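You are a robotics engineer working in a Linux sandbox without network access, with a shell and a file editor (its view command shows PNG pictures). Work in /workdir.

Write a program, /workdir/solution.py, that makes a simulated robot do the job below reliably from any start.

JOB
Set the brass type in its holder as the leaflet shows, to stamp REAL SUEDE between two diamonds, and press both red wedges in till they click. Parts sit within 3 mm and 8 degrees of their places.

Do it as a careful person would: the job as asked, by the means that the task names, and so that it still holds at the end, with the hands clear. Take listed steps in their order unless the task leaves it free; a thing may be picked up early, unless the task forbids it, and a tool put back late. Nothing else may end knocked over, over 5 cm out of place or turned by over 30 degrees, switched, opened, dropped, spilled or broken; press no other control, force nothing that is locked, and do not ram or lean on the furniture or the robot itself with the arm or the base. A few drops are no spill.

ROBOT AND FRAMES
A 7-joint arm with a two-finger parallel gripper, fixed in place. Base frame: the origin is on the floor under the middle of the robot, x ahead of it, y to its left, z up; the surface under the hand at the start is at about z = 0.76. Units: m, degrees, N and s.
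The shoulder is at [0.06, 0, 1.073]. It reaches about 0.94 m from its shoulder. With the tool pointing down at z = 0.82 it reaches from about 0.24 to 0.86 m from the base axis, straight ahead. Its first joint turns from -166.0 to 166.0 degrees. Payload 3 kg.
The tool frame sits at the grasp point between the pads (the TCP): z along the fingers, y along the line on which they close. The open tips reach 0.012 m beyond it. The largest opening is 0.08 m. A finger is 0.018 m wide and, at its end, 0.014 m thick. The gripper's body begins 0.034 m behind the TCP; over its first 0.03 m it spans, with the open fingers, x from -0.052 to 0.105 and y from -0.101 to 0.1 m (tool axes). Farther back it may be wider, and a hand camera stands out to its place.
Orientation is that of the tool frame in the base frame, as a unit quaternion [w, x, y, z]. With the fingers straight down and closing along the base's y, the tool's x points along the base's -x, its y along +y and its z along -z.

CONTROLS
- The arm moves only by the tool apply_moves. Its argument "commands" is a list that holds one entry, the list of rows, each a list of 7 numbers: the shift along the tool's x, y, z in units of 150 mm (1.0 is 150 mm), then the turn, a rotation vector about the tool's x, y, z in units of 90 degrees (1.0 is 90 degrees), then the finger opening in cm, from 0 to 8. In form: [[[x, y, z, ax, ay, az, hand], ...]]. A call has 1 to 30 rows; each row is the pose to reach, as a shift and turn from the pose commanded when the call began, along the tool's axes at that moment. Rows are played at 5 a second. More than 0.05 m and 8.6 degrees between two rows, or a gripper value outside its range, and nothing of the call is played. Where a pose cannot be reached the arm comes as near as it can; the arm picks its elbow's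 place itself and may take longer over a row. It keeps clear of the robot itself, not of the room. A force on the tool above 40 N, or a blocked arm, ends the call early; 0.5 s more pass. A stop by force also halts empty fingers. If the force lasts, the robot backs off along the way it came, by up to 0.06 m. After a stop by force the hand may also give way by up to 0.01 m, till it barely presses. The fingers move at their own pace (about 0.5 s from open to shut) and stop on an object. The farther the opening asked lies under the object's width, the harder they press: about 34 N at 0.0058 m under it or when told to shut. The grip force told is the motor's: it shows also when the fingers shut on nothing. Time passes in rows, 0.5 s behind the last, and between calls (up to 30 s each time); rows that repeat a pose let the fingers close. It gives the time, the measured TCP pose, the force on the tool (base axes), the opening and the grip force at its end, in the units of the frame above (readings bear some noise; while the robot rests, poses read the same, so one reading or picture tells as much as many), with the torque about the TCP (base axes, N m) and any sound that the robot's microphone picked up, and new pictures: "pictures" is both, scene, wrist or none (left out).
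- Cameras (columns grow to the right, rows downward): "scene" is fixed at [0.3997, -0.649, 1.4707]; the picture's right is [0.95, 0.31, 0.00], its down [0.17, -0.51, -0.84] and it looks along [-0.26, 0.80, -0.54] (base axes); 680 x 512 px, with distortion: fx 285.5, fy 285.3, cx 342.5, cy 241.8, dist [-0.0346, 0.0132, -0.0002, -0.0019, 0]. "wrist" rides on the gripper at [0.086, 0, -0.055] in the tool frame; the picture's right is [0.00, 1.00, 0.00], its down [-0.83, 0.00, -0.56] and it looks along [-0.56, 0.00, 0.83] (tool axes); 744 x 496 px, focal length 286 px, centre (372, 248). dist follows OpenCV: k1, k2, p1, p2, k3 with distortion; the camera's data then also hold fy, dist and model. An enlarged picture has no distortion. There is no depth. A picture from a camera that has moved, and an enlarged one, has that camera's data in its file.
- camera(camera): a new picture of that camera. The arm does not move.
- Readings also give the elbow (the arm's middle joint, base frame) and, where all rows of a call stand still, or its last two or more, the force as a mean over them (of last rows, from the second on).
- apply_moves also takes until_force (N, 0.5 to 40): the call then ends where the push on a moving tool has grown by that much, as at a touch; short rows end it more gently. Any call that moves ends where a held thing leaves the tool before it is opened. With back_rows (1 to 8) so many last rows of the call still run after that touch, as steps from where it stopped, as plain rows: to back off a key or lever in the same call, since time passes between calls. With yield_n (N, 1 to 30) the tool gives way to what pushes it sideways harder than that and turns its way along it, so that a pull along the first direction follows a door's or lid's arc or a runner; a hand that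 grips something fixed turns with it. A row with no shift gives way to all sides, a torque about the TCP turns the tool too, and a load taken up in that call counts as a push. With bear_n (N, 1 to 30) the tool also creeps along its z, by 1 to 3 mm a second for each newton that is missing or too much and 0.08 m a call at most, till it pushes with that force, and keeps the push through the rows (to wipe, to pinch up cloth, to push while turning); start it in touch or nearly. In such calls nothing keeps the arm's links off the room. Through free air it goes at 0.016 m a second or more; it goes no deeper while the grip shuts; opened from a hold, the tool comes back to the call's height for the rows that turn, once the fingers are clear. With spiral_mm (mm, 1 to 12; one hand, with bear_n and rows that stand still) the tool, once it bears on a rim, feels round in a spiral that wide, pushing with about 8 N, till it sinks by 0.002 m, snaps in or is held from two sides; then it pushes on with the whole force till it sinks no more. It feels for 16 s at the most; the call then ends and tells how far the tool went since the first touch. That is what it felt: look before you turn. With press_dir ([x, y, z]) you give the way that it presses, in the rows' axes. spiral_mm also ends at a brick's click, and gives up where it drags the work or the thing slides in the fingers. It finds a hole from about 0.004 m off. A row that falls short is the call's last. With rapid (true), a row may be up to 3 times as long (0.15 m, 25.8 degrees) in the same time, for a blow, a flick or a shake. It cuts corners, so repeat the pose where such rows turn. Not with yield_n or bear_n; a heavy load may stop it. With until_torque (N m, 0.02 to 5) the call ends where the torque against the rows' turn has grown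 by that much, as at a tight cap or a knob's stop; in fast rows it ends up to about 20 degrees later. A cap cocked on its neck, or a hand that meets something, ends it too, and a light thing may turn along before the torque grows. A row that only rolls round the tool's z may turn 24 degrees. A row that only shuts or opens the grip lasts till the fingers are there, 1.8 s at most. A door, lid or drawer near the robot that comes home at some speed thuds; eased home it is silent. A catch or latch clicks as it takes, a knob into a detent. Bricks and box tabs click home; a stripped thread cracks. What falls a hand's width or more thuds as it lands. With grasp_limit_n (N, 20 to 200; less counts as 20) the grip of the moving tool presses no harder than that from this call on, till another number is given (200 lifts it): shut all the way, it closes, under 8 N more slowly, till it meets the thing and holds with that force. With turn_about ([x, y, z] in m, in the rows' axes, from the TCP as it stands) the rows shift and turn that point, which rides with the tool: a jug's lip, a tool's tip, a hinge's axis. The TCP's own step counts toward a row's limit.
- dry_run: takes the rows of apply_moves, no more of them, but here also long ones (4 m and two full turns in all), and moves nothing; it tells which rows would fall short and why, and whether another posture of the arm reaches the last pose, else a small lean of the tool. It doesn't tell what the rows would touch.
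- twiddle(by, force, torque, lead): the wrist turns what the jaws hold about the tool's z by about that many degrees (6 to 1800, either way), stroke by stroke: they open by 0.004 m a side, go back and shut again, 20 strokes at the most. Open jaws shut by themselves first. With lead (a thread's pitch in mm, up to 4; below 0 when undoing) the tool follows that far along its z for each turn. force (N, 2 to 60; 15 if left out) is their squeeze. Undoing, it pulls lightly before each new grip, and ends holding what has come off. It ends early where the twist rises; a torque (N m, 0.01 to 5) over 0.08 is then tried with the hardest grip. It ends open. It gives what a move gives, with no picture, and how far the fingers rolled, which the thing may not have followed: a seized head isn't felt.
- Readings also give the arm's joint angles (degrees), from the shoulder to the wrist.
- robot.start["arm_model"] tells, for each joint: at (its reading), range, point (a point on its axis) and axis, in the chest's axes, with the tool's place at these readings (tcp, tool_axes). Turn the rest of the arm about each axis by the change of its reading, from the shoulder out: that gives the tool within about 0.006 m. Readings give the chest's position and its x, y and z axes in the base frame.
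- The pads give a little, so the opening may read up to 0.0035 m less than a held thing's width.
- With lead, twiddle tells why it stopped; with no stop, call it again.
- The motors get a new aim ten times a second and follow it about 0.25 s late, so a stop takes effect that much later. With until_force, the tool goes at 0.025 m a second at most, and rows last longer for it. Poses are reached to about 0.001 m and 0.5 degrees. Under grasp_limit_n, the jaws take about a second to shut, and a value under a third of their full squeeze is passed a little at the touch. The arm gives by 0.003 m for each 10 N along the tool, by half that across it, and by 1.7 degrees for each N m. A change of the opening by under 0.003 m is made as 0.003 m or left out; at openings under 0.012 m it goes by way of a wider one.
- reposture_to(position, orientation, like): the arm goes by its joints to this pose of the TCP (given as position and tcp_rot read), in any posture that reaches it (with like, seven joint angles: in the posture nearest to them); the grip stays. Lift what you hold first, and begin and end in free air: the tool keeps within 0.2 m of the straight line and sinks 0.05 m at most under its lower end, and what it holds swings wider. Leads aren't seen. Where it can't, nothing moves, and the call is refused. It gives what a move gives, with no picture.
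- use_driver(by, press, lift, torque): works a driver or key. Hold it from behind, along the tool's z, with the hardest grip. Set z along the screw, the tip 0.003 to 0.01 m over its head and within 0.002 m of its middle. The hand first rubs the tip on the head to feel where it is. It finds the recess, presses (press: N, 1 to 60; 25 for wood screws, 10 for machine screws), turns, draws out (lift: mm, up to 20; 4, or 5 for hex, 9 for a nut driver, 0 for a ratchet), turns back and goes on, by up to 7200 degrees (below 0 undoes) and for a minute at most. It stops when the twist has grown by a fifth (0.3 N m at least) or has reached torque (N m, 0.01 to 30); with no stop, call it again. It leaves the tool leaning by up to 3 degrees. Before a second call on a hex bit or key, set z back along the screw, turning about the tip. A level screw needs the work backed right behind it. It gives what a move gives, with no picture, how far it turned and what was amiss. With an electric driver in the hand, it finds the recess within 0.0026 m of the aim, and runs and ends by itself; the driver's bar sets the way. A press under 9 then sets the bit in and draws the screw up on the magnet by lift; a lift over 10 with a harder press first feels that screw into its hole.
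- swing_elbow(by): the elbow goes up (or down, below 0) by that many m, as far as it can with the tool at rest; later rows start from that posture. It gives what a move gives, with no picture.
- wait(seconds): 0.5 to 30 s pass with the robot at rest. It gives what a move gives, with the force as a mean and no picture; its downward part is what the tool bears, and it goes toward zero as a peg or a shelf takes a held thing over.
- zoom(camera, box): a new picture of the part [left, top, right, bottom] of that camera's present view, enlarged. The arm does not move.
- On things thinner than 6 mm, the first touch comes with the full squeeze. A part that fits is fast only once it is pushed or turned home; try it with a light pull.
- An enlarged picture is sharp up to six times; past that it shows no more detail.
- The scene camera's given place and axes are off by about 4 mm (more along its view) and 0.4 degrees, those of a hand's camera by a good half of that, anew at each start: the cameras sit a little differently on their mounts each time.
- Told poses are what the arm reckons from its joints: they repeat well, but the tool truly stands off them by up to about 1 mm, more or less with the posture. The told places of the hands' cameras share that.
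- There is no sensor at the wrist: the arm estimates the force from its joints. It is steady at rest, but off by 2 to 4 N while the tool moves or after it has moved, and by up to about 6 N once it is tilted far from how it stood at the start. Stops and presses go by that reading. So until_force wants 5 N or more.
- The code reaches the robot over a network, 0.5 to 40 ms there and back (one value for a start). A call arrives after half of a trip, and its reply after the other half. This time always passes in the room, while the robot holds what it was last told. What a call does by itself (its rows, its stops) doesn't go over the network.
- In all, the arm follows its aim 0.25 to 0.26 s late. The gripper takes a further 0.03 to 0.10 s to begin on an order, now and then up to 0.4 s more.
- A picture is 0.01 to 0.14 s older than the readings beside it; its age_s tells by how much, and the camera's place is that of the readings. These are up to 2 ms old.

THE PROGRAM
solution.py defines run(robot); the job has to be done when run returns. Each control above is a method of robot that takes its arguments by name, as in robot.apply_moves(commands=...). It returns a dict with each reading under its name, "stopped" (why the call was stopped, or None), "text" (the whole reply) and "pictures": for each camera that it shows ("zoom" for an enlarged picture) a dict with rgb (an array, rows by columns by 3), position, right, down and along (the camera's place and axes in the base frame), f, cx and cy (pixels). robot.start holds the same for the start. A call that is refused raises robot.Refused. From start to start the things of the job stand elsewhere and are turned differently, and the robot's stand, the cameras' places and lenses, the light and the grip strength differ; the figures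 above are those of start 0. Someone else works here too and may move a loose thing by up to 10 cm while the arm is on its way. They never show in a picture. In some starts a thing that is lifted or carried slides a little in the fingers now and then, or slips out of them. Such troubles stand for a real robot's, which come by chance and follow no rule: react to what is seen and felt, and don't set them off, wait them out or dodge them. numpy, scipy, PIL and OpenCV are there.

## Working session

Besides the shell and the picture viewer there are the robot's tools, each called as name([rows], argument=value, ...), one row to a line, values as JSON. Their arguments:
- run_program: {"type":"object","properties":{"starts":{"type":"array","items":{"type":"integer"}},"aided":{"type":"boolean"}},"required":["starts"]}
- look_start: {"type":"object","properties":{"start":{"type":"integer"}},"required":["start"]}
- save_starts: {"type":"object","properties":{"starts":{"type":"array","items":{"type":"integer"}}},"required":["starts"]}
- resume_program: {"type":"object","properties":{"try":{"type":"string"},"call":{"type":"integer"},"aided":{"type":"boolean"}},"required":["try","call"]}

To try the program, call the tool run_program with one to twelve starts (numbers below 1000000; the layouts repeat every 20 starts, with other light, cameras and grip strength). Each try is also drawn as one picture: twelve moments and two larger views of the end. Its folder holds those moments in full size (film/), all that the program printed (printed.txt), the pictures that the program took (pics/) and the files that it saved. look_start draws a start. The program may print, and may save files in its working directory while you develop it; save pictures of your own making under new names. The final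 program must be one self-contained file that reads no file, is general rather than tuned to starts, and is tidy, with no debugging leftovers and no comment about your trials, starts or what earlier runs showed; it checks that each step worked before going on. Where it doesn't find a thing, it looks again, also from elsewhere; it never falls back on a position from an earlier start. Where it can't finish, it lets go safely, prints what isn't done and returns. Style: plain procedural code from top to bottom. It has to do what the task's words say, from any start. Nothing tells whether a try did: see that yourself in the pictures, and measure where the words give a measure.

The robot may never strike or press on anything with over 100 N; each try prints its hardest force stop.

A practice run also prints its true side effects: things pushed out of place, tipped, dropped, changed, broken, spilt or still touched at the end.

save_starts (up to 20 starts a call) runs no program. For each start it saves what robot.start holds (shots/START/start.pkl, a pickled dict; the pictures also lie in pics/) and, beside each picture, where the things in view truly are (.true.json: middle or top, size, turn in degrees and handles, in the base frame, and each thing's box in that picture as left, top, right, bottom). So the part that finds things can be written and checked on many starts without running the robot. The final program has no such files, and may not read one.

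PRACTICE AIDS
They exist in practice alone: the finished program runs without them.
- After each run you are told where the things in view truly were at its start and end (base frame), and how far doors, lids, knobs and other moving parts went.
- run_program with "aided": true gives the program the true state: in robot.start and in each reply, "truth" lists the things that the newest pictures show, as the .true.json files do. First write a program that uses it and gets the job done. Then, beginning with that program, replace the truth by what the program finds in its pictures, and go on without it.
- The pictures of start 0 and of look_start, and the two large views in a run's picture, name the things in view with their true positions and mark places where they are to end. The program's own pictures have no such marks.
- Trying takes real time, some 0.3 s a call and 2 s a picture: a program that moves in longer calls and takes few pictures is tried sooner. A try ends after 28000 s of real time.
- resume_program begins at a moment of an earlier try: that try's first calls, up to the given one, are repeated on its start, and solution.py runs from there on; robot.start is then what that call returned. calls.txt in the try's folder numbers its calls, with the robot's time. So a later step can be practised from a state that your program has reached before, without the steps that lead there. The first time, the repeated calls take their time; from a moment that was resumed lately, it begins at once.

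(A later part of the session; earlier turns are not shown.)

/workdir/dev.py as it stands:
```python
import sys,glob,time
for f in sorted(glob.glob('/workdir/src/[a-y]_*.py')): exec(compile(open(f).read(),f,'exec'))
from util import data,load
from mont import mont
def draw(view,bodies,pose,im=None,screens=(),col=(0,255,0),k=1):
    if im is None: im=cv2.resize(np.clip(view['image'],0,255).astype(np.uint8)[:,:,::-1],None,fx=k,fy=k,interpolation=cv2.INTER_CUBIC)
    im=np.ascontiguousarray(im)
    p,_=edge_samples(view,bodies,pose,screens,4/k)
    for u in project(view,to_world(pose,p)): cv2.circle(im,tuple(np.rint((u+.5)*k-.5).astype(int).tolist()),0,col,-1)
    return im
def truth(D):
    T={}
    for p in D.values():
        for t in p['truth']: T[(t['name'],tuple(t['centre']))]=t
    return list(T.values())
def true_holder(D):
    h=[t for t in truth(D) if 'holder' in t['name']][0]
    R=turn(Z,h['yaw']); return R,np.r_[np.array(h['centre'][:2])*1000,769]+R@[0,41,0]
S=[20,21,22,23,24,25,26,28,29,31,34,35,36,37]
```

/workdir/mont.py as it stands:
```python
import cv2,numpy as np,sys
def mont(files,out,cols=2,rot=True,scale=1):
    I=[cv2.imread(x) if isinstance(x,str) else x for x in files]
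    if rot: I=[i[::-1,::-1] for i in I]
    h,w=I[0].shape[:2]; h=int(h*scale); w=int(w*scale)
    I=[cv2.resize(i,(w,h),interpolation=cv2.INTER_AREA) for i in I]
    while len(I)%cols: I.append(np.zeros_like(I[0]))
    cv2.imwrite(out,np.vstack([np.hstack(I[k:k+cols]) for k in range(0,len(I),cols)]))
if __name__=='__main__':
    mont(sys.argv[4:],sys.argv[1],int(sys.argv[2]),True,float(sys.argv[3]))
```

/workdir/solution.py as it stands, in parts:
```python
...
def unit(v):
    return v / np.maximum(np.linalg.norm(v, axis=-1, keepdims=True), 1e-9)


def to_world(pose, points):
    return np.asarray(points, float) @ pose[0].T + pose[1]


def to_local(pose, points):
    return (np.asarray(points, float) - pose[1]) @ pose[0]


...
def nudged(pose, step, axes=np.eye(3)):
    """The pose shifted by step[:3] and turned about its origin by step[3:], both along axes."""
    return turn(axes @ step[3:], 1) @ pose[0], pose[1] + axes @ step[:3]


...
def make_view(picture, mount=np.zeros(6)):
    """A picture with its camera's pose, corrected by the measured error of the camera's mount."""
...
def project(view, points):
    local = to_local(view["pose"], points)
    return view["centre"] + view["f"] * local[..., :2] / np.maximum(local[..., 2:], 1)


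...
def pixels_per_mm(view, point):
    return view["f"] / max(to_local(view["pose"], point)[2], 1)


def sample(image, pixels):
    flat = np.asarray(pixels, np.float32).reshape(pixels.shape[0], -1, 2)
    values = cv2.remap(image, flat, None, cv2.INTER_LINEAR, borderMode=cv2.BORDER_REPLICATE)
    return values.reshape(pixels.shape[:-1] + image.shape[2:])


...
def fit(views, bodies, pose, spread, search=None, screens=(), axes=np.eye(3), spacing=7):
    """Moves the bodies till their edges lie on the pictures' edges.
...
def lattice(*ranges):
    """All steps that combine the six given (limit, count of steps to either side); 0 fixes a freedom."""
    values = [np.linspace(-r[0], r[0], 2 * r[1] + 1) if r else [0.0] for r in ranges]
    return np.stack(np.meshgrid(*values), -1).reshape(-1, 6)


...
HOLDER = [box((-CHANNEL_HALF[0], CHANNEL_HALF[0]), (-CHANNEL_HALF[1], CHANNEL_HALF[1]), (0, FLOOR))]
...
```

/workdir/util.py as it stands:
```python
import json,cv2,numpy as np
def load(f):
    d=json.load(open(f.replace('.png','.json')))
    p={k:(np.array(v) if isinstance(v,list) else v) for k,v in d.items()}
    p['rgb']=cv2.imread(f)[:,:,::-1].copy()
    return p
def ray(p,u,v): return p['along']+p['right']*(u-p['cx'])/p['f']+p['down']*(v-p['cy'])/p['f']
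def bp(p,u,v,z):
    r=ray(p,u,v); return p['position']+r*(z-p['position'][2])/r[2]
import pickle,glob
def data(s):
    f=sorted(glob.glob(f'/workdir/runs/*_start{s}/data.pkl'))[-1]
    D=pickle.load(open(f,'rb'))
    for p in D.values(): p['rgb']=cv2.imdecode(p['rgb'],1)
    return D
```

```bash
cd /workdir
cat > t7.py <<'E'
from t1 import *
np.set_printoptions(precision=2,suppress=True,linewidth=200)
def mountof(D):
    H=true_holder(D); M=[]
    for n in ('cal0','cal1','cal2','cal3','surv1'):
        M+=fit([make_view(D[n])],HOLDER,H,(5,5,3,.5,.5,1),lattice((7,10),(7,10),(6,6),0,0,0))[2]
    def res(x):
        Hh=nudged(H,np.r_[x[6:8],0,0,0,x[8]]); out=[]
        for v,P,uv,n,w in M:
            vv=dict(v,pose=nudged(v['told'],x[:6],v['told'][0]))
            out.append(((project(vv,to_world(Hh,P))-uv)*n).sum(1)*np.sqrt(w)/pixels_per_mm(v,H[1]))
        return np.concatenate(out)
    x=least_squares(res,np.zeros(9)).x; return x[:6],nudged(H,np.r_[x[6:8],0,0,0,x[8]])
import pickle
pickle.dump({s:mountof(data(s)) for s in S},open('mounts.pkl','wb'))
E
python3 t7.py; cat >> dev.py <<'E'
import pickle
MOUNT=pickle.load(open('/workdir/mounts.pkl','rb'))
np.set_printoptions(precision=2,suppress=True,linewidth=200)
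E
cat > t8.py <<'E'
from dev import *
def stereo(a,b):
    ea,eb=a['pose'][1],b['pose'][1]; base=np.linalg.norm(eb-ea)
    right=unit(eb-ea); down=unit(np.cross(a['pose'][0][:,2],right)); axes=np.c_[right,down,np.cross(right,down)]
    f=a['f']; w,h=a['image'].shape[1::-1]
    uv=np.stack(np.meshgrid(np.arange(w),np.arange(h)),-1)
    rays=np.concatenate([(uv-a['centre'])/f,np.ones((h,w,1))],-1)@axes.T
    im=[sample(v['image'],project(v,v['pose'][1]+100*rays)).clip(0,255).astype(np.uint8) for v in(a,b)]
    im=[cv2.copyMakeBorder(i,0,0,160,0,cv2.BORDER_REPLICATE) for i in im]
    m=cv2.StereoSGBM_create(16,144,5,P1=8*3*25,P2=48*3*25,disp12MaxDiff=1,uniquenessRatio=10,speckleWindowSize=150,speckleRange=1,mode=cv2.STEREO_SGBM_MODE_HH)
    d=m.compute(*im)[:,160:]/16
    ok=(d>17)&(uv[...,1]<318)&(uv[...,0]-d>2)
    P=ea+rays*(f*base/np.maximum(d,1))[...,None]
    return P[ok]
I=[]
for s in(22,24,25,26,31,35,36,37):
    D=data(s); m,H=MOUNT[s]
    hm=np.full((125,250),-60.)
    for i in(0,2):
        a,b=make_view(D[f'wide{i}'],m),make_view(D[f'wideb{i}'],m)
        if (b['pose'][1]-a['pose'][1])@a['pose'][0][:,0]<0: a,b=b,a
        P=to_local(H,stereo(a,b))
        ix=((P[:,0]+500)/4).astype(int); iy=((300-P[:,1])/4).astype(int); k=(ix>=0)&(ix<250)&(iy>=0)&(iy<125)
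        np.maximum.at(hm,(iy[k],ix[k]),P[k,2])
    c=cv2.applyColorMap(np.clip((hm+20)*1.2,0,255).astype(np.uint8),cv2.COLORMAP_TURBO); c[hm<-50]=0
    I.append(cv2.resize(c,None,fx=3,fy=3,interpolation=cv2.INTER_NEAREST))
    if s==22: print(hm[30:56:2,40:130:6].round())
mont(I,'/tmp/a.png',2,False)
E
python3 t8.py
```

```text
[[ 57.  58. -60. -60. -60. -60.  55.  53.  55.  53.  50.  40.   6.   7.   5.]
 [-60. -60. -60. -60.  65. -60.  56.  57.  60.  57.  52.  39.   9.   7.   7.]
 [-60. -60. -60. -60. -60.  62.  56.  47.  60.  59.  55.  39.  10.   4.   5.]
 [-60. -60. -60. -60. -60.  78.  69. -60.  64.  61.  53.  37.   5.   2.   2.]
 [-60. -60. -60. -60. -60.  79.  69. -60.  68.  55.  47.  36.   4.  -1.  -6.]
 [-60. -60. -60. -60. -60.  76.  72.  74.  69.  57.  49.  36.   7.   3.  -9.]
 [-60. -60. -60. -60. -60.  72.  71.  72.  70.  66.  50.  34.   5.  -6.  -7.]
 [-60. -60. -60. -60. -60. -60.  78.  73.  71.  61.  53.  33.  -1.  -3.  -5.]
 [113. -60. -60. -60. -60. -60.  79.  80.  72.  64.  55.  29.  -3.  -4.  -5.]
 [124. -60. -60. -60.  37.  57.  79.  79.  70.  63.  55.  30.  -5.  -7.  -8.]
 [  8. 134. 135.  33.  33.  44.  72.  65.  62.  47.  62.   0.  -9.  -6.  -7.]
 [  3. -60. 130. 141. -60.  49.  53.  53.  49.  90.  33.  -4.  -6.  -8.  -7.]
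 [ -6. -13. 126. 135. -60. -60.  48.  55. 109.  88.  -9.  -8.  -8. -10.  -7.]]
```

View /tmp/a.png

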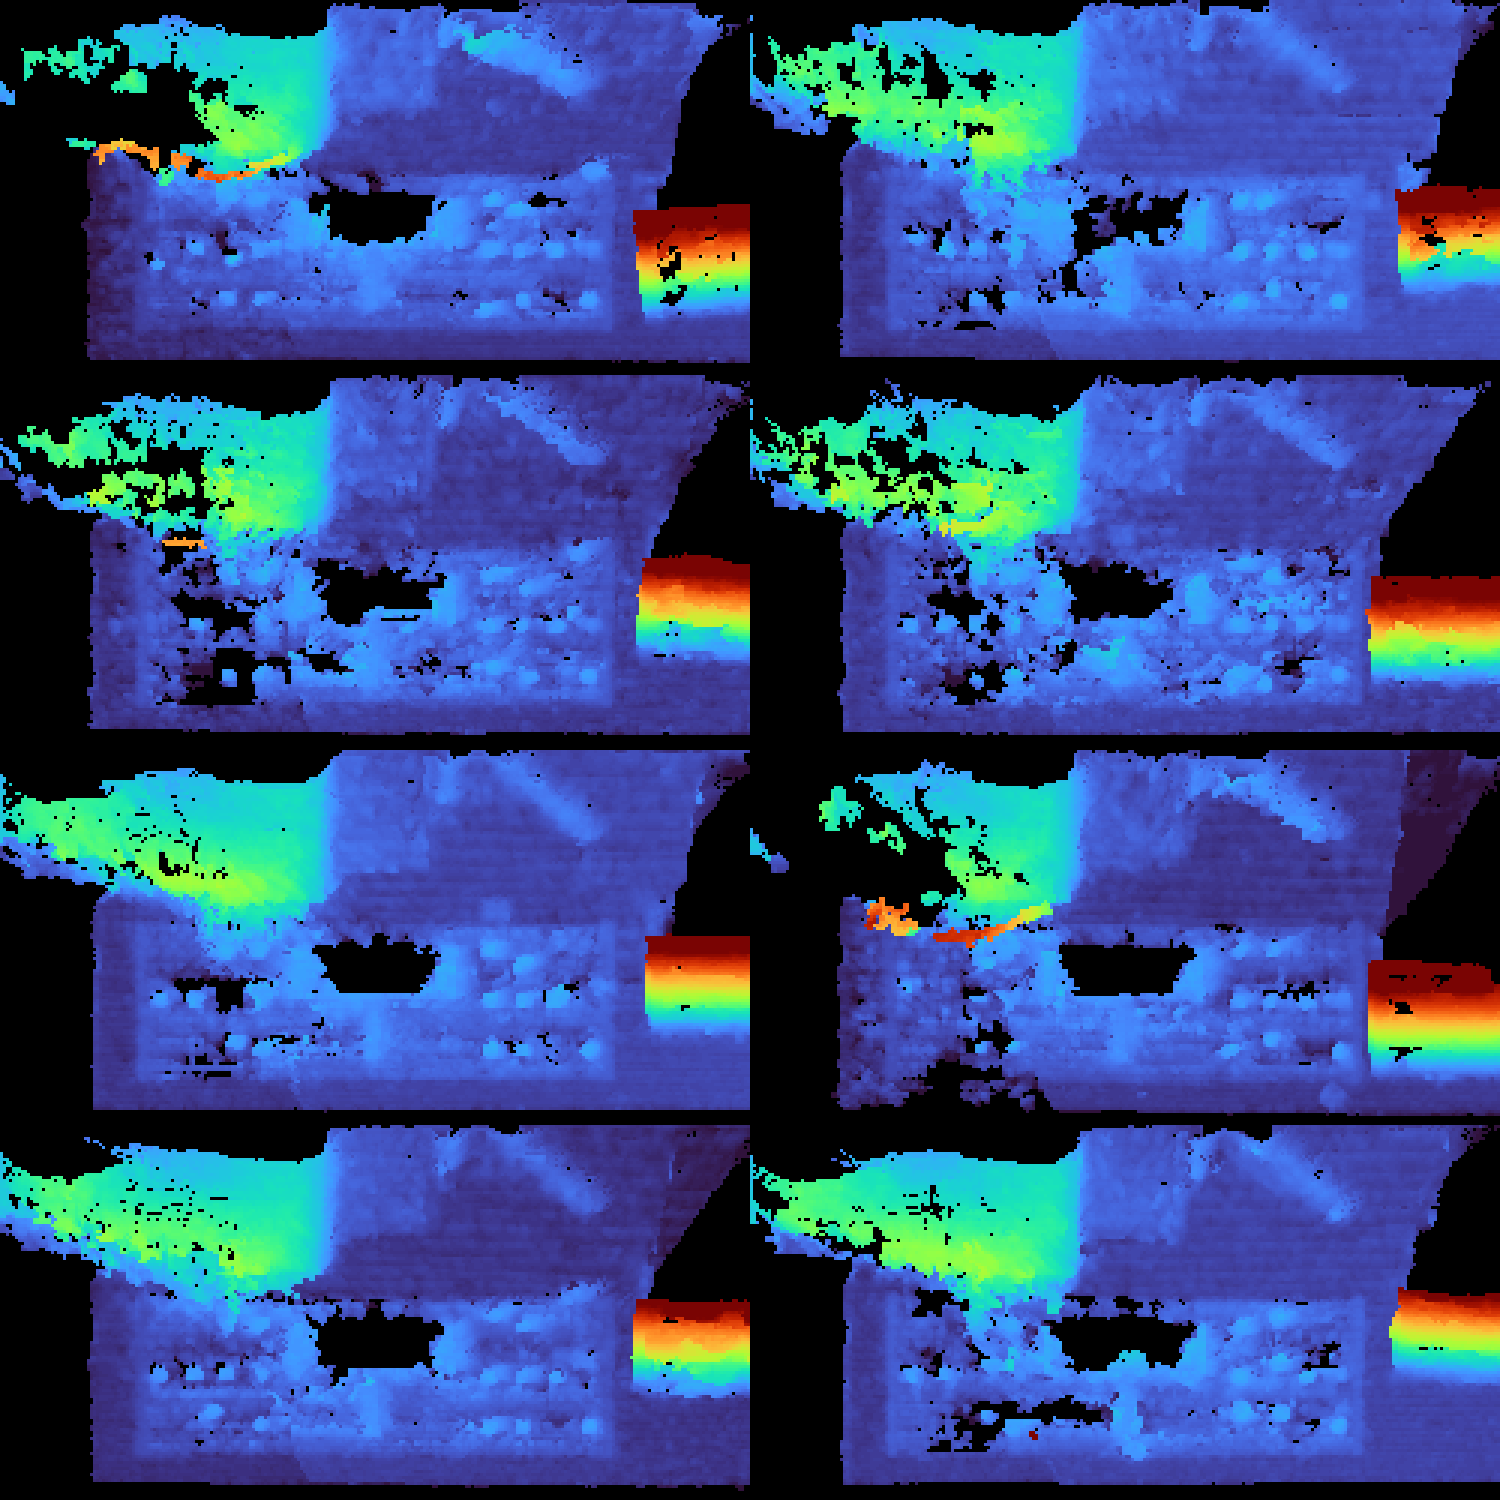

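```bash
cd /workdir && ls && cat src/a_geom.py
```

```text
dev.py
e1.py
lib0.py
mont.py
mounts.pkl
pics
runs
shots
solution.py
src
start0
t1.py
t2.py
t3.py
t4.py
t5.py
t6.py
t7.py
t8.py
tab.py
util.py
"""Sets brass type in its holder to stamp REAL SUEDE between two diamonds.

Lengths are in mm and angles in degrees; only the calls to the robot use its own units.
A pose is a pair (axes, origin). The holder's frame has x along the channel to the right,
y away from the handle, and its origin under the channel's middle, on the board.
"""
import cv2
import numpy as np
from scipy import ndimage
from scipy.optimize import least_squares
from scipy.spatial import ConvexHull
from scipy.spatial.transform import Rotation

X, Y, Z = np.eye(3)


# ---------------------------------------------------------------- geometry

def turn(axis, degrees):
    return Rotation.from_rotvec(np.asarray(axis, float) * degrees, degrees=True).as_matrix()


def wrap(degrees):
    return (degrees + 180) % 360 - 180


def heading(v):
    return float(np.degrees(np.arctan2(v[1], v[0])))


def unit(v):
    return v / np.maximum(np.linalg.norm(v, axis=-1, keepdims=True), 1e-9)


def to_world(pose, points):
    return np.asarray(points, float) @ pose[0].T + pose[1]


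def to_local(pose, points):
    return (np.asarray(points, float) - pose[1]) @ pose[0]


def compose(outer, inner):
    return outer[0] @ inner[0], to_world(outer, inner[1])


def inverse(pose):
    return pose[0].T, -pose[1] @ pose[0]


def nudged(pose, step, axes=np.eye(3)):
    """The pose shifted by step[:3] and turned about its origin by step[3:], both along axes."""
    return turn(axes @ step[3:], 1) @ pose[0], pose[1] + axes @ step[:3]


def solid(corners):
    """A convex body: its corners, face planes, and edges with the two faces that meet there."""
    corners = np.array(corners, float)
    planes = np.unique(ConvexHull(corners).equations.round(5) + 0.0, axis=0)
    on = np.abs(corners @ planes[:, :3].T + planes[:, 3]) < 0.02
    edges = [(a, b, *np.flatnonzero(on[a] & on[b])[:2]) for a in range(len(corners))
             for b in range(a) if (on[a] & on[b]).sum() >= 2]
    return {"corners": corners, "planes": planes, "edges": np.array(edges)}


def box(xs, ys, zs):
    return solid([(x, y, z) for x in xs for y in ys for z in zs])


def tapered(wide, deep, high, foot_high, foot_in):
    """A block about its middle, drawn in on all sides at its foot."""
    rings = ((high / 2, 0), (foot_high - high / 2, 0), (-high / 2, foot_in))
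    return solid([(i * (wide / 2 - d), j * (deep / 2 - d), z)
                  for z, d in rings for i in (-1, 1) for j in (-1, 1)])


def placed(body, pose):
    normals = body["planes"][:, :3] @ pose[0].T
    planes = np.c_[normals, body["planes"][:, 3] - normals @ pose[1]]
    return {"corners": to_world(pose, body["corners"]), "planes": planes, "edges": body["edges"]}


def clearance(body, points):
    """How far each point is outside the body, at least; below 0 inside."""
    return (points @ body["planes"][:, :3].T + body["planes"][:, 3]).max(-1)


def hidden(bodies, eye, points):
    """Which points lie behind one of the bodies as seen from the eye."""
    out = np.zeros(len(points), bool)
    for body in bodies:
        start = body["planes"][:, :3] @ eye + body["planes"][:, 3] + 0.03
        rate = (points - eye) @ body["planes"][:, :3].T
        at = -start / np.where(np.abs(rate) < 1e-9, 1e-9, rate)
        enter = np.where(rate < 0, at, 0).max(1)
        leave = np.where(rate >= 0, at, 1).min(1)
        out |= enter < np.minimum(leave, 1)
    return out


# ---------------------------------------------------------------- pictures

def make_view(picture, mount=np.zeros(6)):
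    """A picture with its camera's pose, corrected by the measured error of the camera's mount."""
    axes = Rotation.from_matrix(np.c_[picture["right"], picture["down"], picture["along"]]).as_matrix()
    told = axes, np.array(picture["position"], float) * 1000
    image = cv2.GaussianBlur(np.asarray(picture["rgb"], np.float32), (0, 0), 0.8)
    return {"told": told, "pose": nudged(told, mount, axes), "image": image, "f": picture["f"],
            "centre": np.array([picture["cx"], picture["cy"]]) - 0.5}


def project(view, points):
    local = to_local(view["pose"], points)
    return view["centre"] + view["f"] * local[..., :2] / np.maximum(local[..., 2:], 1)


def on_level(view, pixels, z):
    """Where the rays through these pixels meet the level z."""
    flat = (np.asarray(pixels, float) - view["centre"]) / view["f"]
    rays = np.concatenate([flat, np.ones_like(flat[..., :1])], -1) @ view["pose"][0].T
    eye = view["pose"][1]
    return eye + rays * (z - eye[2]) / np.minimum(rays[..., 2:], -1e-3)


def in_picture(view, pixels, margin=0):
    size = np.array(view["image"].shape[1::-1])
    return ((pixels >= margin) & (pixels <= size - 1 - margin)).all(-1)


def pixels_per_mm(view, point):
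    return view["f"] / max(to_local(view["pose"], point)[2], 1)


def sample(image, pixels):
    flat = np.asarray(pixels, np.float32).reshape(pixels.shape[0], -1, 2)
    values = cv2.remap(image, flat, None, cv2.INTER_LINEAR, borderMode=cv2.BORDER_REPLICATE)
    return values.reshape(pixels.shape[:-1] + image.shape[2:])


def plane_grid(pose, xs, ys, z=0.0):
    return to_world(pose, np.stack([*np.meshgrid(xs, ys), np.full((len(ys), len(xs)), z)], -1))


# ---------------------------------------------------------------- fitting bodies to edges

def edge_samples(view, bodies, pose, screens, spacing):
    """Points on the visible edges of the bodies and the edges' directions, in the bodies' frame."""
    eye = to_local(pose, view["pose"][1])
    points, tangents = [np.zeros((0, 3))], [np.zeros((0, 3))]
    for body in bodies:
        facing = body["planes"][:, :3] @ eye + body["planes"][:, 3] > 0
        for a, b, left, right in body["edges"]:
            if facing[left] or facing[right]:
                ends = body["corners"][[a, b]]
                length = np.linalg.norm(np.diff(project(view, to_world(pose, ends)), axis=0))
                count = int(min(length / spacing, 600))
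                points.append(ends[0] + np.outer((np.arange(count) + 0.5) / max(count, 1), ends[1] - ends[0]))
                tangents.append(np.tile(unit(ends[1] - ends[0]), (count, 1)))
    points, tangents = np.vstack(points), np.vstack(tangents)
    world = to_world(pose, points)
    seen = in_picture(view, project(view, world), 4) & ~hidden(bodies, eye, points)
    seen &= ~hidden(screens, view["pose"][1], world)
    return points[seen], tangents[seen]


def edge_profiles(view, points, tangents, reach):
    """The contrast across each edge point, up to reach pixels either side, and its peaks."""
    pixels = project(view, points)
    along = unit(project(view, points + 0.1 * tangents) - pixels)
    normals = along[:, ::-1] * [1, -1]
    across = np.arange(-reach - 2, reach + 3)
    grid = (pixels[:, None, None] + across[:, None, None] * normals[:, None, None]
            + np.arange(-2, 3)[:, None] * along[:, None, None])
    colour = sample(view["image"], grid).mean(2)
    slope = np.linalg.norm(colour[:, 2:] - colour[:, :-2], axis=-1)
    before, here, after = slope[:, :-2], slope[:, 1:-1], slope[:, 2:]
    contrast = here / (colour[:, 2:-2].mean(-1) + 40)
    strength = np.where((here >= before) & (here > after), contrast ** 2 / (contrast ** 2 + 0.07 ** 2), 0)
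    offset = across[2:-2] + np.clip(0.5 * (after - before) / np.maximum(2 * here - before - after, 1e-6), -1, 1)
    return pixels, normals, offset, strength


def fit(views, bodies, pose, spread, search=None, screens=(), axes=np.eye(3), spacing=7):
    """Moves the bodies till their edges lie on the pictures' edges.

    spread tells how far the pose may be off in each of its six freedoms (along axes); search lists
    steps that are tried first. Returns the pose, the share of edge that was found, and the matches.
    """
    spread = np.maximum(np.array(spread, float), 1e-3)
    moved = np.zeros(6)
    share, matches = 0.0, []
    for steps in ([search] if search is not None else []) + [None, None]:
        rows = []
        for view in views:
            points, tangents = edge_samples(view, bodies, pose, screens, spacing)
            if len(points) < 6:
                continue
            world = to_world(pose, points)
            pixels, normals = edge_profiles(view, world, tangents @ pose[0].T, 0)[:2]
            slopes = np.stack([((project(view, to_world(nudged(pose, 0.01 * d, axes), points)) - pixels)
                                * normals).sum(1) * 100 for d in np.eye(6)], 1)
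            rows.append((view, points, world, tangents @ pose[0].T, slopes))
        if not rows:
            return pose, 0.0, []
        slopes = np.vstack([row[4] for row in rows])
        shifts = np.zeros((1, len(slopes))) if steps is None else steps @ slopes.T
        reach = int(min(np.abs(shifts).max(), 150)) + 6
        pixels, normals, offset, strength = (np.vstack(part) for part in zip(
            *[edge_profiles(view, world, tangents, reach) for view, _, world, tangents, _ in rows]))
        every = np.arange(len(slopes))
        step, gate = np.zeros(6), 1.5
        if steps is not None:
            grain = [np.diff(np.unique(column)).min() if np.ptp(column) else 0 for column in steps.T]
            gate = max(1.5, 0.4 * np.median(np.linalg.norm(slopes * grain, axis=1)))
            wide = np.arange(-int(2 * gate), int(2 * gate) + 1)
            soft = np.max([ndimage.shift(strength, (0, k), order=0) * np.exp(-0.5 * (k / gate) ** 2)
                           for k in wide], 0)
            index = np.clip(np.rint(shifts).astype(int) + reach, 0, 2 * reach)
            step = steps[soft[every, index].sum(1).argmax()].copy()
        for gate in (gate * 1.3, gate, 1.2, 1.0, 1.0):
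            weight = strength * np.exp(-0.5 * ((offset - (slopes @ step)[:, None]) / gate) ** 2)
            best = weight.argmax(1)
            weight, found = weight[every, best], offset[every, best]
            step = np.linalg.solve(slopes.T @ (slopes * weight[:, None]) + np.diag(spread ** -2.0),
                                   slopes.T @ (weight * found) - moved / spread ** 2)
        pose, moved, share = nudged(pose, step, axes), moved + step, float(weight.mean())
        cuts = np.cumsum([len(row[1]) for row in rows])[:-1]
        matches = list(zip([row[0] for row in rows], [row[1] for row in rows],
                           np.split(pixels + found[:, None] * normals, cuts),
                           np.split(normals, cuts), np.split(weight, cuts)))
    return pose, share, matches


def lattice(*ranges):
    """All steps that combine the six given (limit, count of steps to either side); 0 fixes a freedom."""
    values = [np.linspace(-r[0], r[0], 2 * r[1] + 1) if r else [0.0] for r in ranges]
    return np.stack(np.meshgrid(*values), -1).reshape(-1, 6)
```

```bash
cd /workdir && cat src/b_models.py src/c_robot.py && cat dev.py util.py mont.py
```

```text
# ---------------------------------------------------------------- shapes of the things and of the hand

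BOARD_HALF, BOARD_THICK = (310.0, 105.0), 9.0
HOLDER_HALF, HOLDER_TOP, FLOOR = (105.0, 29.9), 24.0, 14.0
CHANNEL_HALF, CHAMFER = (89.6, 8.33), 1.2
HOLDER = [box((-CHANNEL_HALF[0], CHANNEL_HALF[0]), (-CHANNEL_HALF[1], CHANNEL_HALF[1]), (0, FLOOR))]
for side in (-1, 1):
    walls = [((outer, 0), (outer, HOLDER_TOP), (inner + CHAMFER, HOLDER_TOP), (inner, HOLDER_TOP - CHAMFER), (inner, 0))
             for outer, inner in zip(HOLDER_HALF, CHANNEL_HALF)]
    HOLDER.append(solid([(side * x, y * CHANNEL_HALF[1], z) for y in (-1, 1) for x, z in walls[0]]))
    HOLDER.append(solid([(x * HOLDER_HALF[0], side * y, z) for x in (-1, 1) for y, z in walls[1]]))
HANDLE = box((-8, 8), (-113, -HOLDER_HALF[1]), (3, 21))
BOARD = box((-BOARD_HALF[0], BOARD_HALF[0]), (-BOARD_HALF[1], BOARD_HALF[1]), (-BOARD_THICK, 0))

SIZES = {"type": np.array([12, 16, 22.0]), "spacer": np.array([12, 16, 19.0]), "wedge": np.array([16, 16, 20.4])}
SHAPES = {"type": [tapered(*SIZES["type"], 1.2, 1.2), box((-5.7, 5.7), (-7.7, 7.7), (10.99, 11.06))],
          "spacer": [tapered(*SIZES["spacer"], 1.2, 1.2)], "wedge": [tapered(*SIZES["wedge"], 7.0, 2.0)]}
RELIEF = 1.2

TIP = 11.5
CAMERA = (Rotation.from_matrix([[0, -0.8269, -0.5624], [1, 0, 0], [0, -0.5624, 0.8269]]).as_matrix(),
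          np.array([85.7, 0.0, -54.9]))


def pad_outline(opening):
    """The edges of the two black pads that the hand's camera sees, in the tool's frame."""
    lines = [(9.0, 9.35, -4.4), (9.0, 9.35, 8.9), (7.5, 1.5, 10.95), (7.5, 9.0, 10.95), (-8.5, 1.0, -5.4),
             (-8.5, 7.5, -5.4), (9.0, 2.0, -5.4), (9.0, 8.0, -5.4), (-7.5, 8.15, -5.4), (8.0, 8.15, -5.4)]
    corners = np.array([(x, side * (opening / 2 + y), z) for side in (-1, 1) for x, y, z in lines])
    return {"corners": corners, "planes": np.array([[0, 0, 0, 1.0]]),
            "edges": np.array([(k, k + 1, 0, 0) for k in range(0, len(corners), 2)])}


def finger_bodies(opening):
    """Both fingers as convex bodies in the tool's frame."""
    sections = (((0, -5.5), (14.5, -5.5), (0, TIP), (14.5, TIP)),
                ((7, -5.5), (15.5, -5.5), (18, -22), (26.5, -22)),
                ((11.5, -22), (26.5, -22), (11.5, -35), (26.5, -35)))
    return [solid([(x, side * (opening / 2 + y), z) for x in (-half, half) for y, z in section])
            for side in (-1, 1) for section, half in zip(sections, (9.1, 10.5, 10.5))]


PALM = solid([(x, y, z) for y in (-103, 103) for half, z in ((20, -33.5), (32, -102)) for x in (-half, half)])
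HAND = [PALM, box((-53, -28), (-22, 22), (-82, -41)),
        solid([(x, y, z) for y in (-14, 14) for x, z in ((92, -46), (109, -68), (88, -83), (72, -61))]),
        solid([(x, y, z) for y in (-6, 6) for x, z in ((78, -66), (82, -76), (25, -88), (25, -100))]),
        box((-42, 42), (-103, 103), (-150, -100))]


# ---------------------------------------------------------------- the arm and its camera

class GiveUp(Exception):
    """The job cannot be carried on."""


def tool_axes(yaw, pitch=0.0):
    """Fingers down, the camera looking along yaw; a pitch above 0 raises the camera's side."""
    return turn(Z, yaw) @ np.diag([-1.0, 1.0, -1.0]) @ turn(Y, pitch)


def note_reading(job, reading):
    w, x, y, z = reading["tcp_rot"]
    axes = Rotation.from_quat([x, y, z, w]).as_matrix()
    job["tool"] = axes, np.array(reading["position"], float) * 1000
    job["width"] = reading["width"] * 1000
    job["reading"] = reading
    off_axes, off_place = compose(inverse(job["aim"]), job["tool"])
    if reading["stopped"] or np.linalg.norm(off_place) > 15 or np.trace(off_axes) < 2.995:
        job["aim"] = job["tool"]
        job["yaw"] += wrap(heading(axes[:, 1]) - 90 - job["yaw"])
        job["pitch"] = float(np.degrees(np.arctan2(axes[2, 0], -axes[2, 2])))


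def follow(job, stops, opening=None, **options):
    """Takes the tool through stops of (position, yaw, pitch, mm per row), resting briefly at each."""
    if opening is not None:
        job["opening"] = opening
    places, slants = [], []
    position, angles = job["aim"][1], np.array([job["yaw"], job["pitch"]])
    for goal, yaw, pitch, pace in stops:
        count = int(max(np.linalg.norm(goal - position) / pace, np.linalg.norm([yaw, pitch] - angles) / 7.5)) + 1
        shares = np.arange(1, count + 1) / count
        places += places[-1:] + [position + s * (goal - position) for s in shares]
        slants += slants[-1:] + [angles + s * ([yaw, pitch] - angles) for s in shares]
        position, angles = np.asarray(goal, float), np.array([yaw, pitch])
    path = [(tool_axes(*slant), place) for slant, place in zip(slants, places)]
    for first in range(0, len(path), 30):
        back = inverse(job["aim"])
        rows = [[*(shift / 150), *(Rotation.from_matrix(axes).as_rotvec(degrees=True) / 90), job["opening"] / 10]
                for axes, shift in (compose(back, pose) for pose in path[first:first + 30])]
        reading = job["robot"].apply_moves(commands=[np.array(rows).tolist()], **options)
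        job["aim"] = path[first:first + 30][-1]
        job["yaw"], job["pitch"] = slants[first:first + 30][-1]
        note_reading(job, reading)
        if job["reading"]["stopped"]:
            return False
    return True


def go(job, position, yaw=None, pitch=None, pace=30, opening=None, **options):
    stop = position, job["yaw"] if yaw is None else yaw, job["pitch"] if pitch is None else pitch, pace
    return follow(job, [stop], opening, **options)


def set_fingers(job, opening, rows=3, **options):
    job["opening"] = opening
    note_reading(job, job["robot"].apply_moves(commands=[[[0, 0, 0, 0, 0, 0, opening / 10]] * rows], **options))


def rest(job, seconds=0.5):
    note_reading(job, job["robot"].wait(seconds=seconds))


def look(job, points=None, margin=0.0):
    """A picture from the hand: the whole view, or enlarged so that it just holds the points."""
    if points is not None:
        lens = job["lens"]
        eye = compose(job["tool"], CAMERA)
        wide = dict(lens, pose=nudged(eye, job["mount"], eye[0]))
        size = np.array(lens["image"].shape[1::-1], float)
        pixels = np.clip(project(wide, points) + 0.5, 0, size)
        span = np.ptp(pixels, axis=0) + 2 * margin * pixels_per_mm(wide, np.mean(points, 0))
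        half = size / 2 * max((span / size).max(), 1 / 6)
        if half[0] < 0.48 * size[0]:
            middle = np.clip((pixels.min(0) + pixels.max(0)) / 2, half, size - half)
            reply = job["robot"].zoom(camera="wrist", box=np.r_[middle - half, middle + half].tolist())
            return make_view(reply["pictures"]["zoom"], job["mount"])
    return make_view(job["robot"].camera(camera="wrist")["pictures"]["wrist"], job["mount"])


def tool_in(view):
    """The tool's pose when this picture was taken."""
    return compose(view["told"], inverse(CAMERA))


def screens_in(job, view):
    """The parts of the hand that hide things in this picture."""
    return [placed(body, tool_in(view)) for body in finger_bodies(job["width"]) + [PALM]]
import sys,glob,time
for f in sorted(glob.glob('/workdir/src/[a-y]_*.py')): exec(compile(open(f).read(),f,'exec'))
from util import data,load
from mont import mont
def draw(view,bodies,pose,im=None,screens=(),col=(0,255,0),k=1):
    if im is None: im=cv2.resize(np.clip(view['image'],0,255).astype(np.uint8)[:,:,::-1],None,fx=k,fy=k,interpolation=cv2.INTER_CUBIC)
    im=np.ascontiguousarray(im)
    p,_=edge_samples(view,bodies,pose,screens,4/k)
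    for u in project(view,to_world(pose,p)): cv2.circle(im,tuple(np.rint((u+.5)*k-.5).astype(int).tolist()),0,col,-1)
    return im
def truth(D):
    T={}
    for p in D.values():
        for t in p['truth']: T[(t['name'],tuple(t['centre']))]=t
    return list(T.values())
def true_holder(D):
    h=[t for t in truth(D) if 'holder' in t['name']][0]
    R=turn(Z,h['yaw']); return R,np.r_[np.array(h['centre'][:2])*1000,769]+R@[0,41,0]
S=[20,21,22,23,24,25,26,28,29,31,34,35,36,37]
import pickle
MOUNT=pickle.load(open('/workdir/mounts.pkl','rb'))
np.set_printoptions(precision=2,suppress=True,linewidth=200)
import json,cv2,numpy as np
def load(f):
    d=json.load(open(f.replace('.png','.json')))
    p={k:(np.array(v) if isinstance(v,list) else v) for k,v in d.items()}
    p['rgb']=cv2.imread(f)[:,:,::-1].copy()
    return p
def ray(p,u,v): return p['along']+p['right']*(u-p['cx'])/p['f']+p['down']*(v-p['cy'])/p['f']
def bp(p,u,v,z):
    r=ray(p,u,v); return p['position']+r*(z-p['position'][2])/r[2]
import pickle,glob
def data(s):
    f=sorted(glob.glob(f'/workdir/runs/*_start{s}/data.pkl'))[-1]
    D=pickle.load(open(f,'rb'))
    for p in D.values(): p['rgb']=cv2.imdecode(p['rgb'],1)
    return D
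import cv2,numpy as np,sys
def mont(files,out,cols=2,rot=True,scale=1):
    I=[cv2.imread(x) if isinstance(x,str) else x for x in files]
    if rot: I=[i[::-1,::-1] for i in I]
    h,w=I[0].shape[:2]; h=int(h*scale); w=int(w*scale)
    I=[cv2.resize(i,(w,h),interpolation=cv2.INTER_AREA) for i in I]
    while len(I)%cols: I.append(np.zeros_like(I[0]))
    cv2.imwrite(out,np.vstack([np.hstack(I[k:k+cols]) for k in range(0,len(I),cols)]))
if __name__=='__main__':
    mont(sys.argv[4:],sys.argv[1],int(sys.argv[2]),True,float(sys.argv[3]))
```

```bash
cd /workdir && cat e1.py && cat t8.py && ls runs
```

```text
import pickle
np.set_printoptions(precision=2,suppress=True,linewidth=200)
def run(robot):
    job={'robot':robot,'yaw':135.0,'pitch':0.0,'opening':22,'mount':np.array([ 0.11,-0.28,-2.69,-0.21,-0.21,0.03]),'aim':(np.eye(3),np.zeros(3))}
    note_reading(job,robot.start)
    job['lens']=make_view(robot.camera(camera='wrist')['pictures']['wrist'])
    H=nudged((turn(Z,-45),np.array([404,516.5,769.])+turn(Z,-45)@[0,41,0]),np.array([-0.05,0.02,-0.29,0,0,-0.1]))
    L=open('log.txt','w')
    def rep(n): 
        r=job['reading']; print(n,to_local(H,job['tool'][1]),to_local(H,job['aim'][1]),'w',round(job['width'],2),'F',r['contact_force'],r['stopped'],{k:v for k,v in r.items() if k not in robot.start and k!='pictures'},file=L)
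    go(job,to_world(H,[83,0,62]),135,0,pace=10); set_fingers(job,0,5)
    for z in(52,48,47,46,45,44,43,42,41,40,39,38,37,36,35,34):
        go(job,to_world(H,[83,0,z]),pace=3); rep(z)
        if 'click' in job['reading']['text']: print(job['reading']['text'],file=L)
        if job['reading']['contact_force'][2]>33 or job['reading']['stopped']: break
    go(job,to_world(H,[83,0,70]),pace=10); rep('up')
    L.close()
from dev import *
def stereo(a,b):
    ea,eb=a['pose'][1],b['pose'][1]; base=np.linalg.norm(eb-ea)
    right=unit(eb-ea); down=unit(np.cross(a['pose'][0][:,2],right)); axes=np.c_[right,down,np.cross(right,down)]
    f=a['f']; w,h=a['image'].shape[1::-1]
    uv=np.stack(np.meshgrid(np.arange(w),np.arange(h)),-1)
    rays=np.concatenate([(uv-a['centre'])/f,np.ones((h,w,1))],-1)@axes.T
    im=[sample(v['image'],project(v,v['pose'][1]+100*rays)).clip(0,255).astype(np.uint8) for v in(a,b)]
    im=[cv2.copyMakeBorder(i,0,0,160,0,cv2.BORDER_REPLICATE) for i in im]
    m=cv2.StereoSGBM_create(16,144,5,P1=8*3*25,P2=48*3*25,disp12MaxDiff=1,uniquenessRatio=10,speckleWindowSize=150,speckleRange=1,mode=cv2.STEREO_SGBM_MODE_HH)
    d=m.compute(*im)[:,160:]/16
    ok=(d>17)&(uv[...,1]<318)&(uv[...,0]-d>2)
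    P=ea+rays*(f*base/np.maximum(d,1))[...,None]
    return P[ok]
I=[]
for s in(22,24,25,26,31,35,36,37):
    D=data(s); m,H=MOUNT[s]
    hm=np.full((125,250),-60.)
    for i in(0,2):
        a,b=make_view(D[f'wide{i}'],m),make_view(D[f'wideb{i}'],m)
        if (b['pose'][1]-a['pose'][1])@a['pose'][0][:,0]<0: a,b=b,a
        P=to_local(H,stereo(a,b))
        ix=((P[:,0]+500)/4).astype(int); iy=((300-P[:,1])/4).astype(int); k=(ix>=0)&(ix<250)&(iy>=0)&(iy<125)
        np.maximum.at(hm,(iy[k],ix[k]),P[k,2])
    c=cv2.applyColorMap(np.clip((hm+20)*1.2,0,255).astype(np.uint8),cv2.COLORMAP_TURBO); c[hm<-50]=0
    I.append(cv2.resize(c,None,fx=3,fy=3,interpolation=cv2.INTER_NEAREST))
    if s==22: print(hm[30:56:2,40:130:6].round())
mont(I,'/tmp/a.png',2,False)
002_start1
003_start0
004_start0
005_start0
006_start5
007_start20
007_start21
008_start22
008_start23
008_start24
008_start25
008_start26
008_start28
008_start29
008_start31
008_start34
008_start35
008_start36
008_start37
009_start2
010_start2
```

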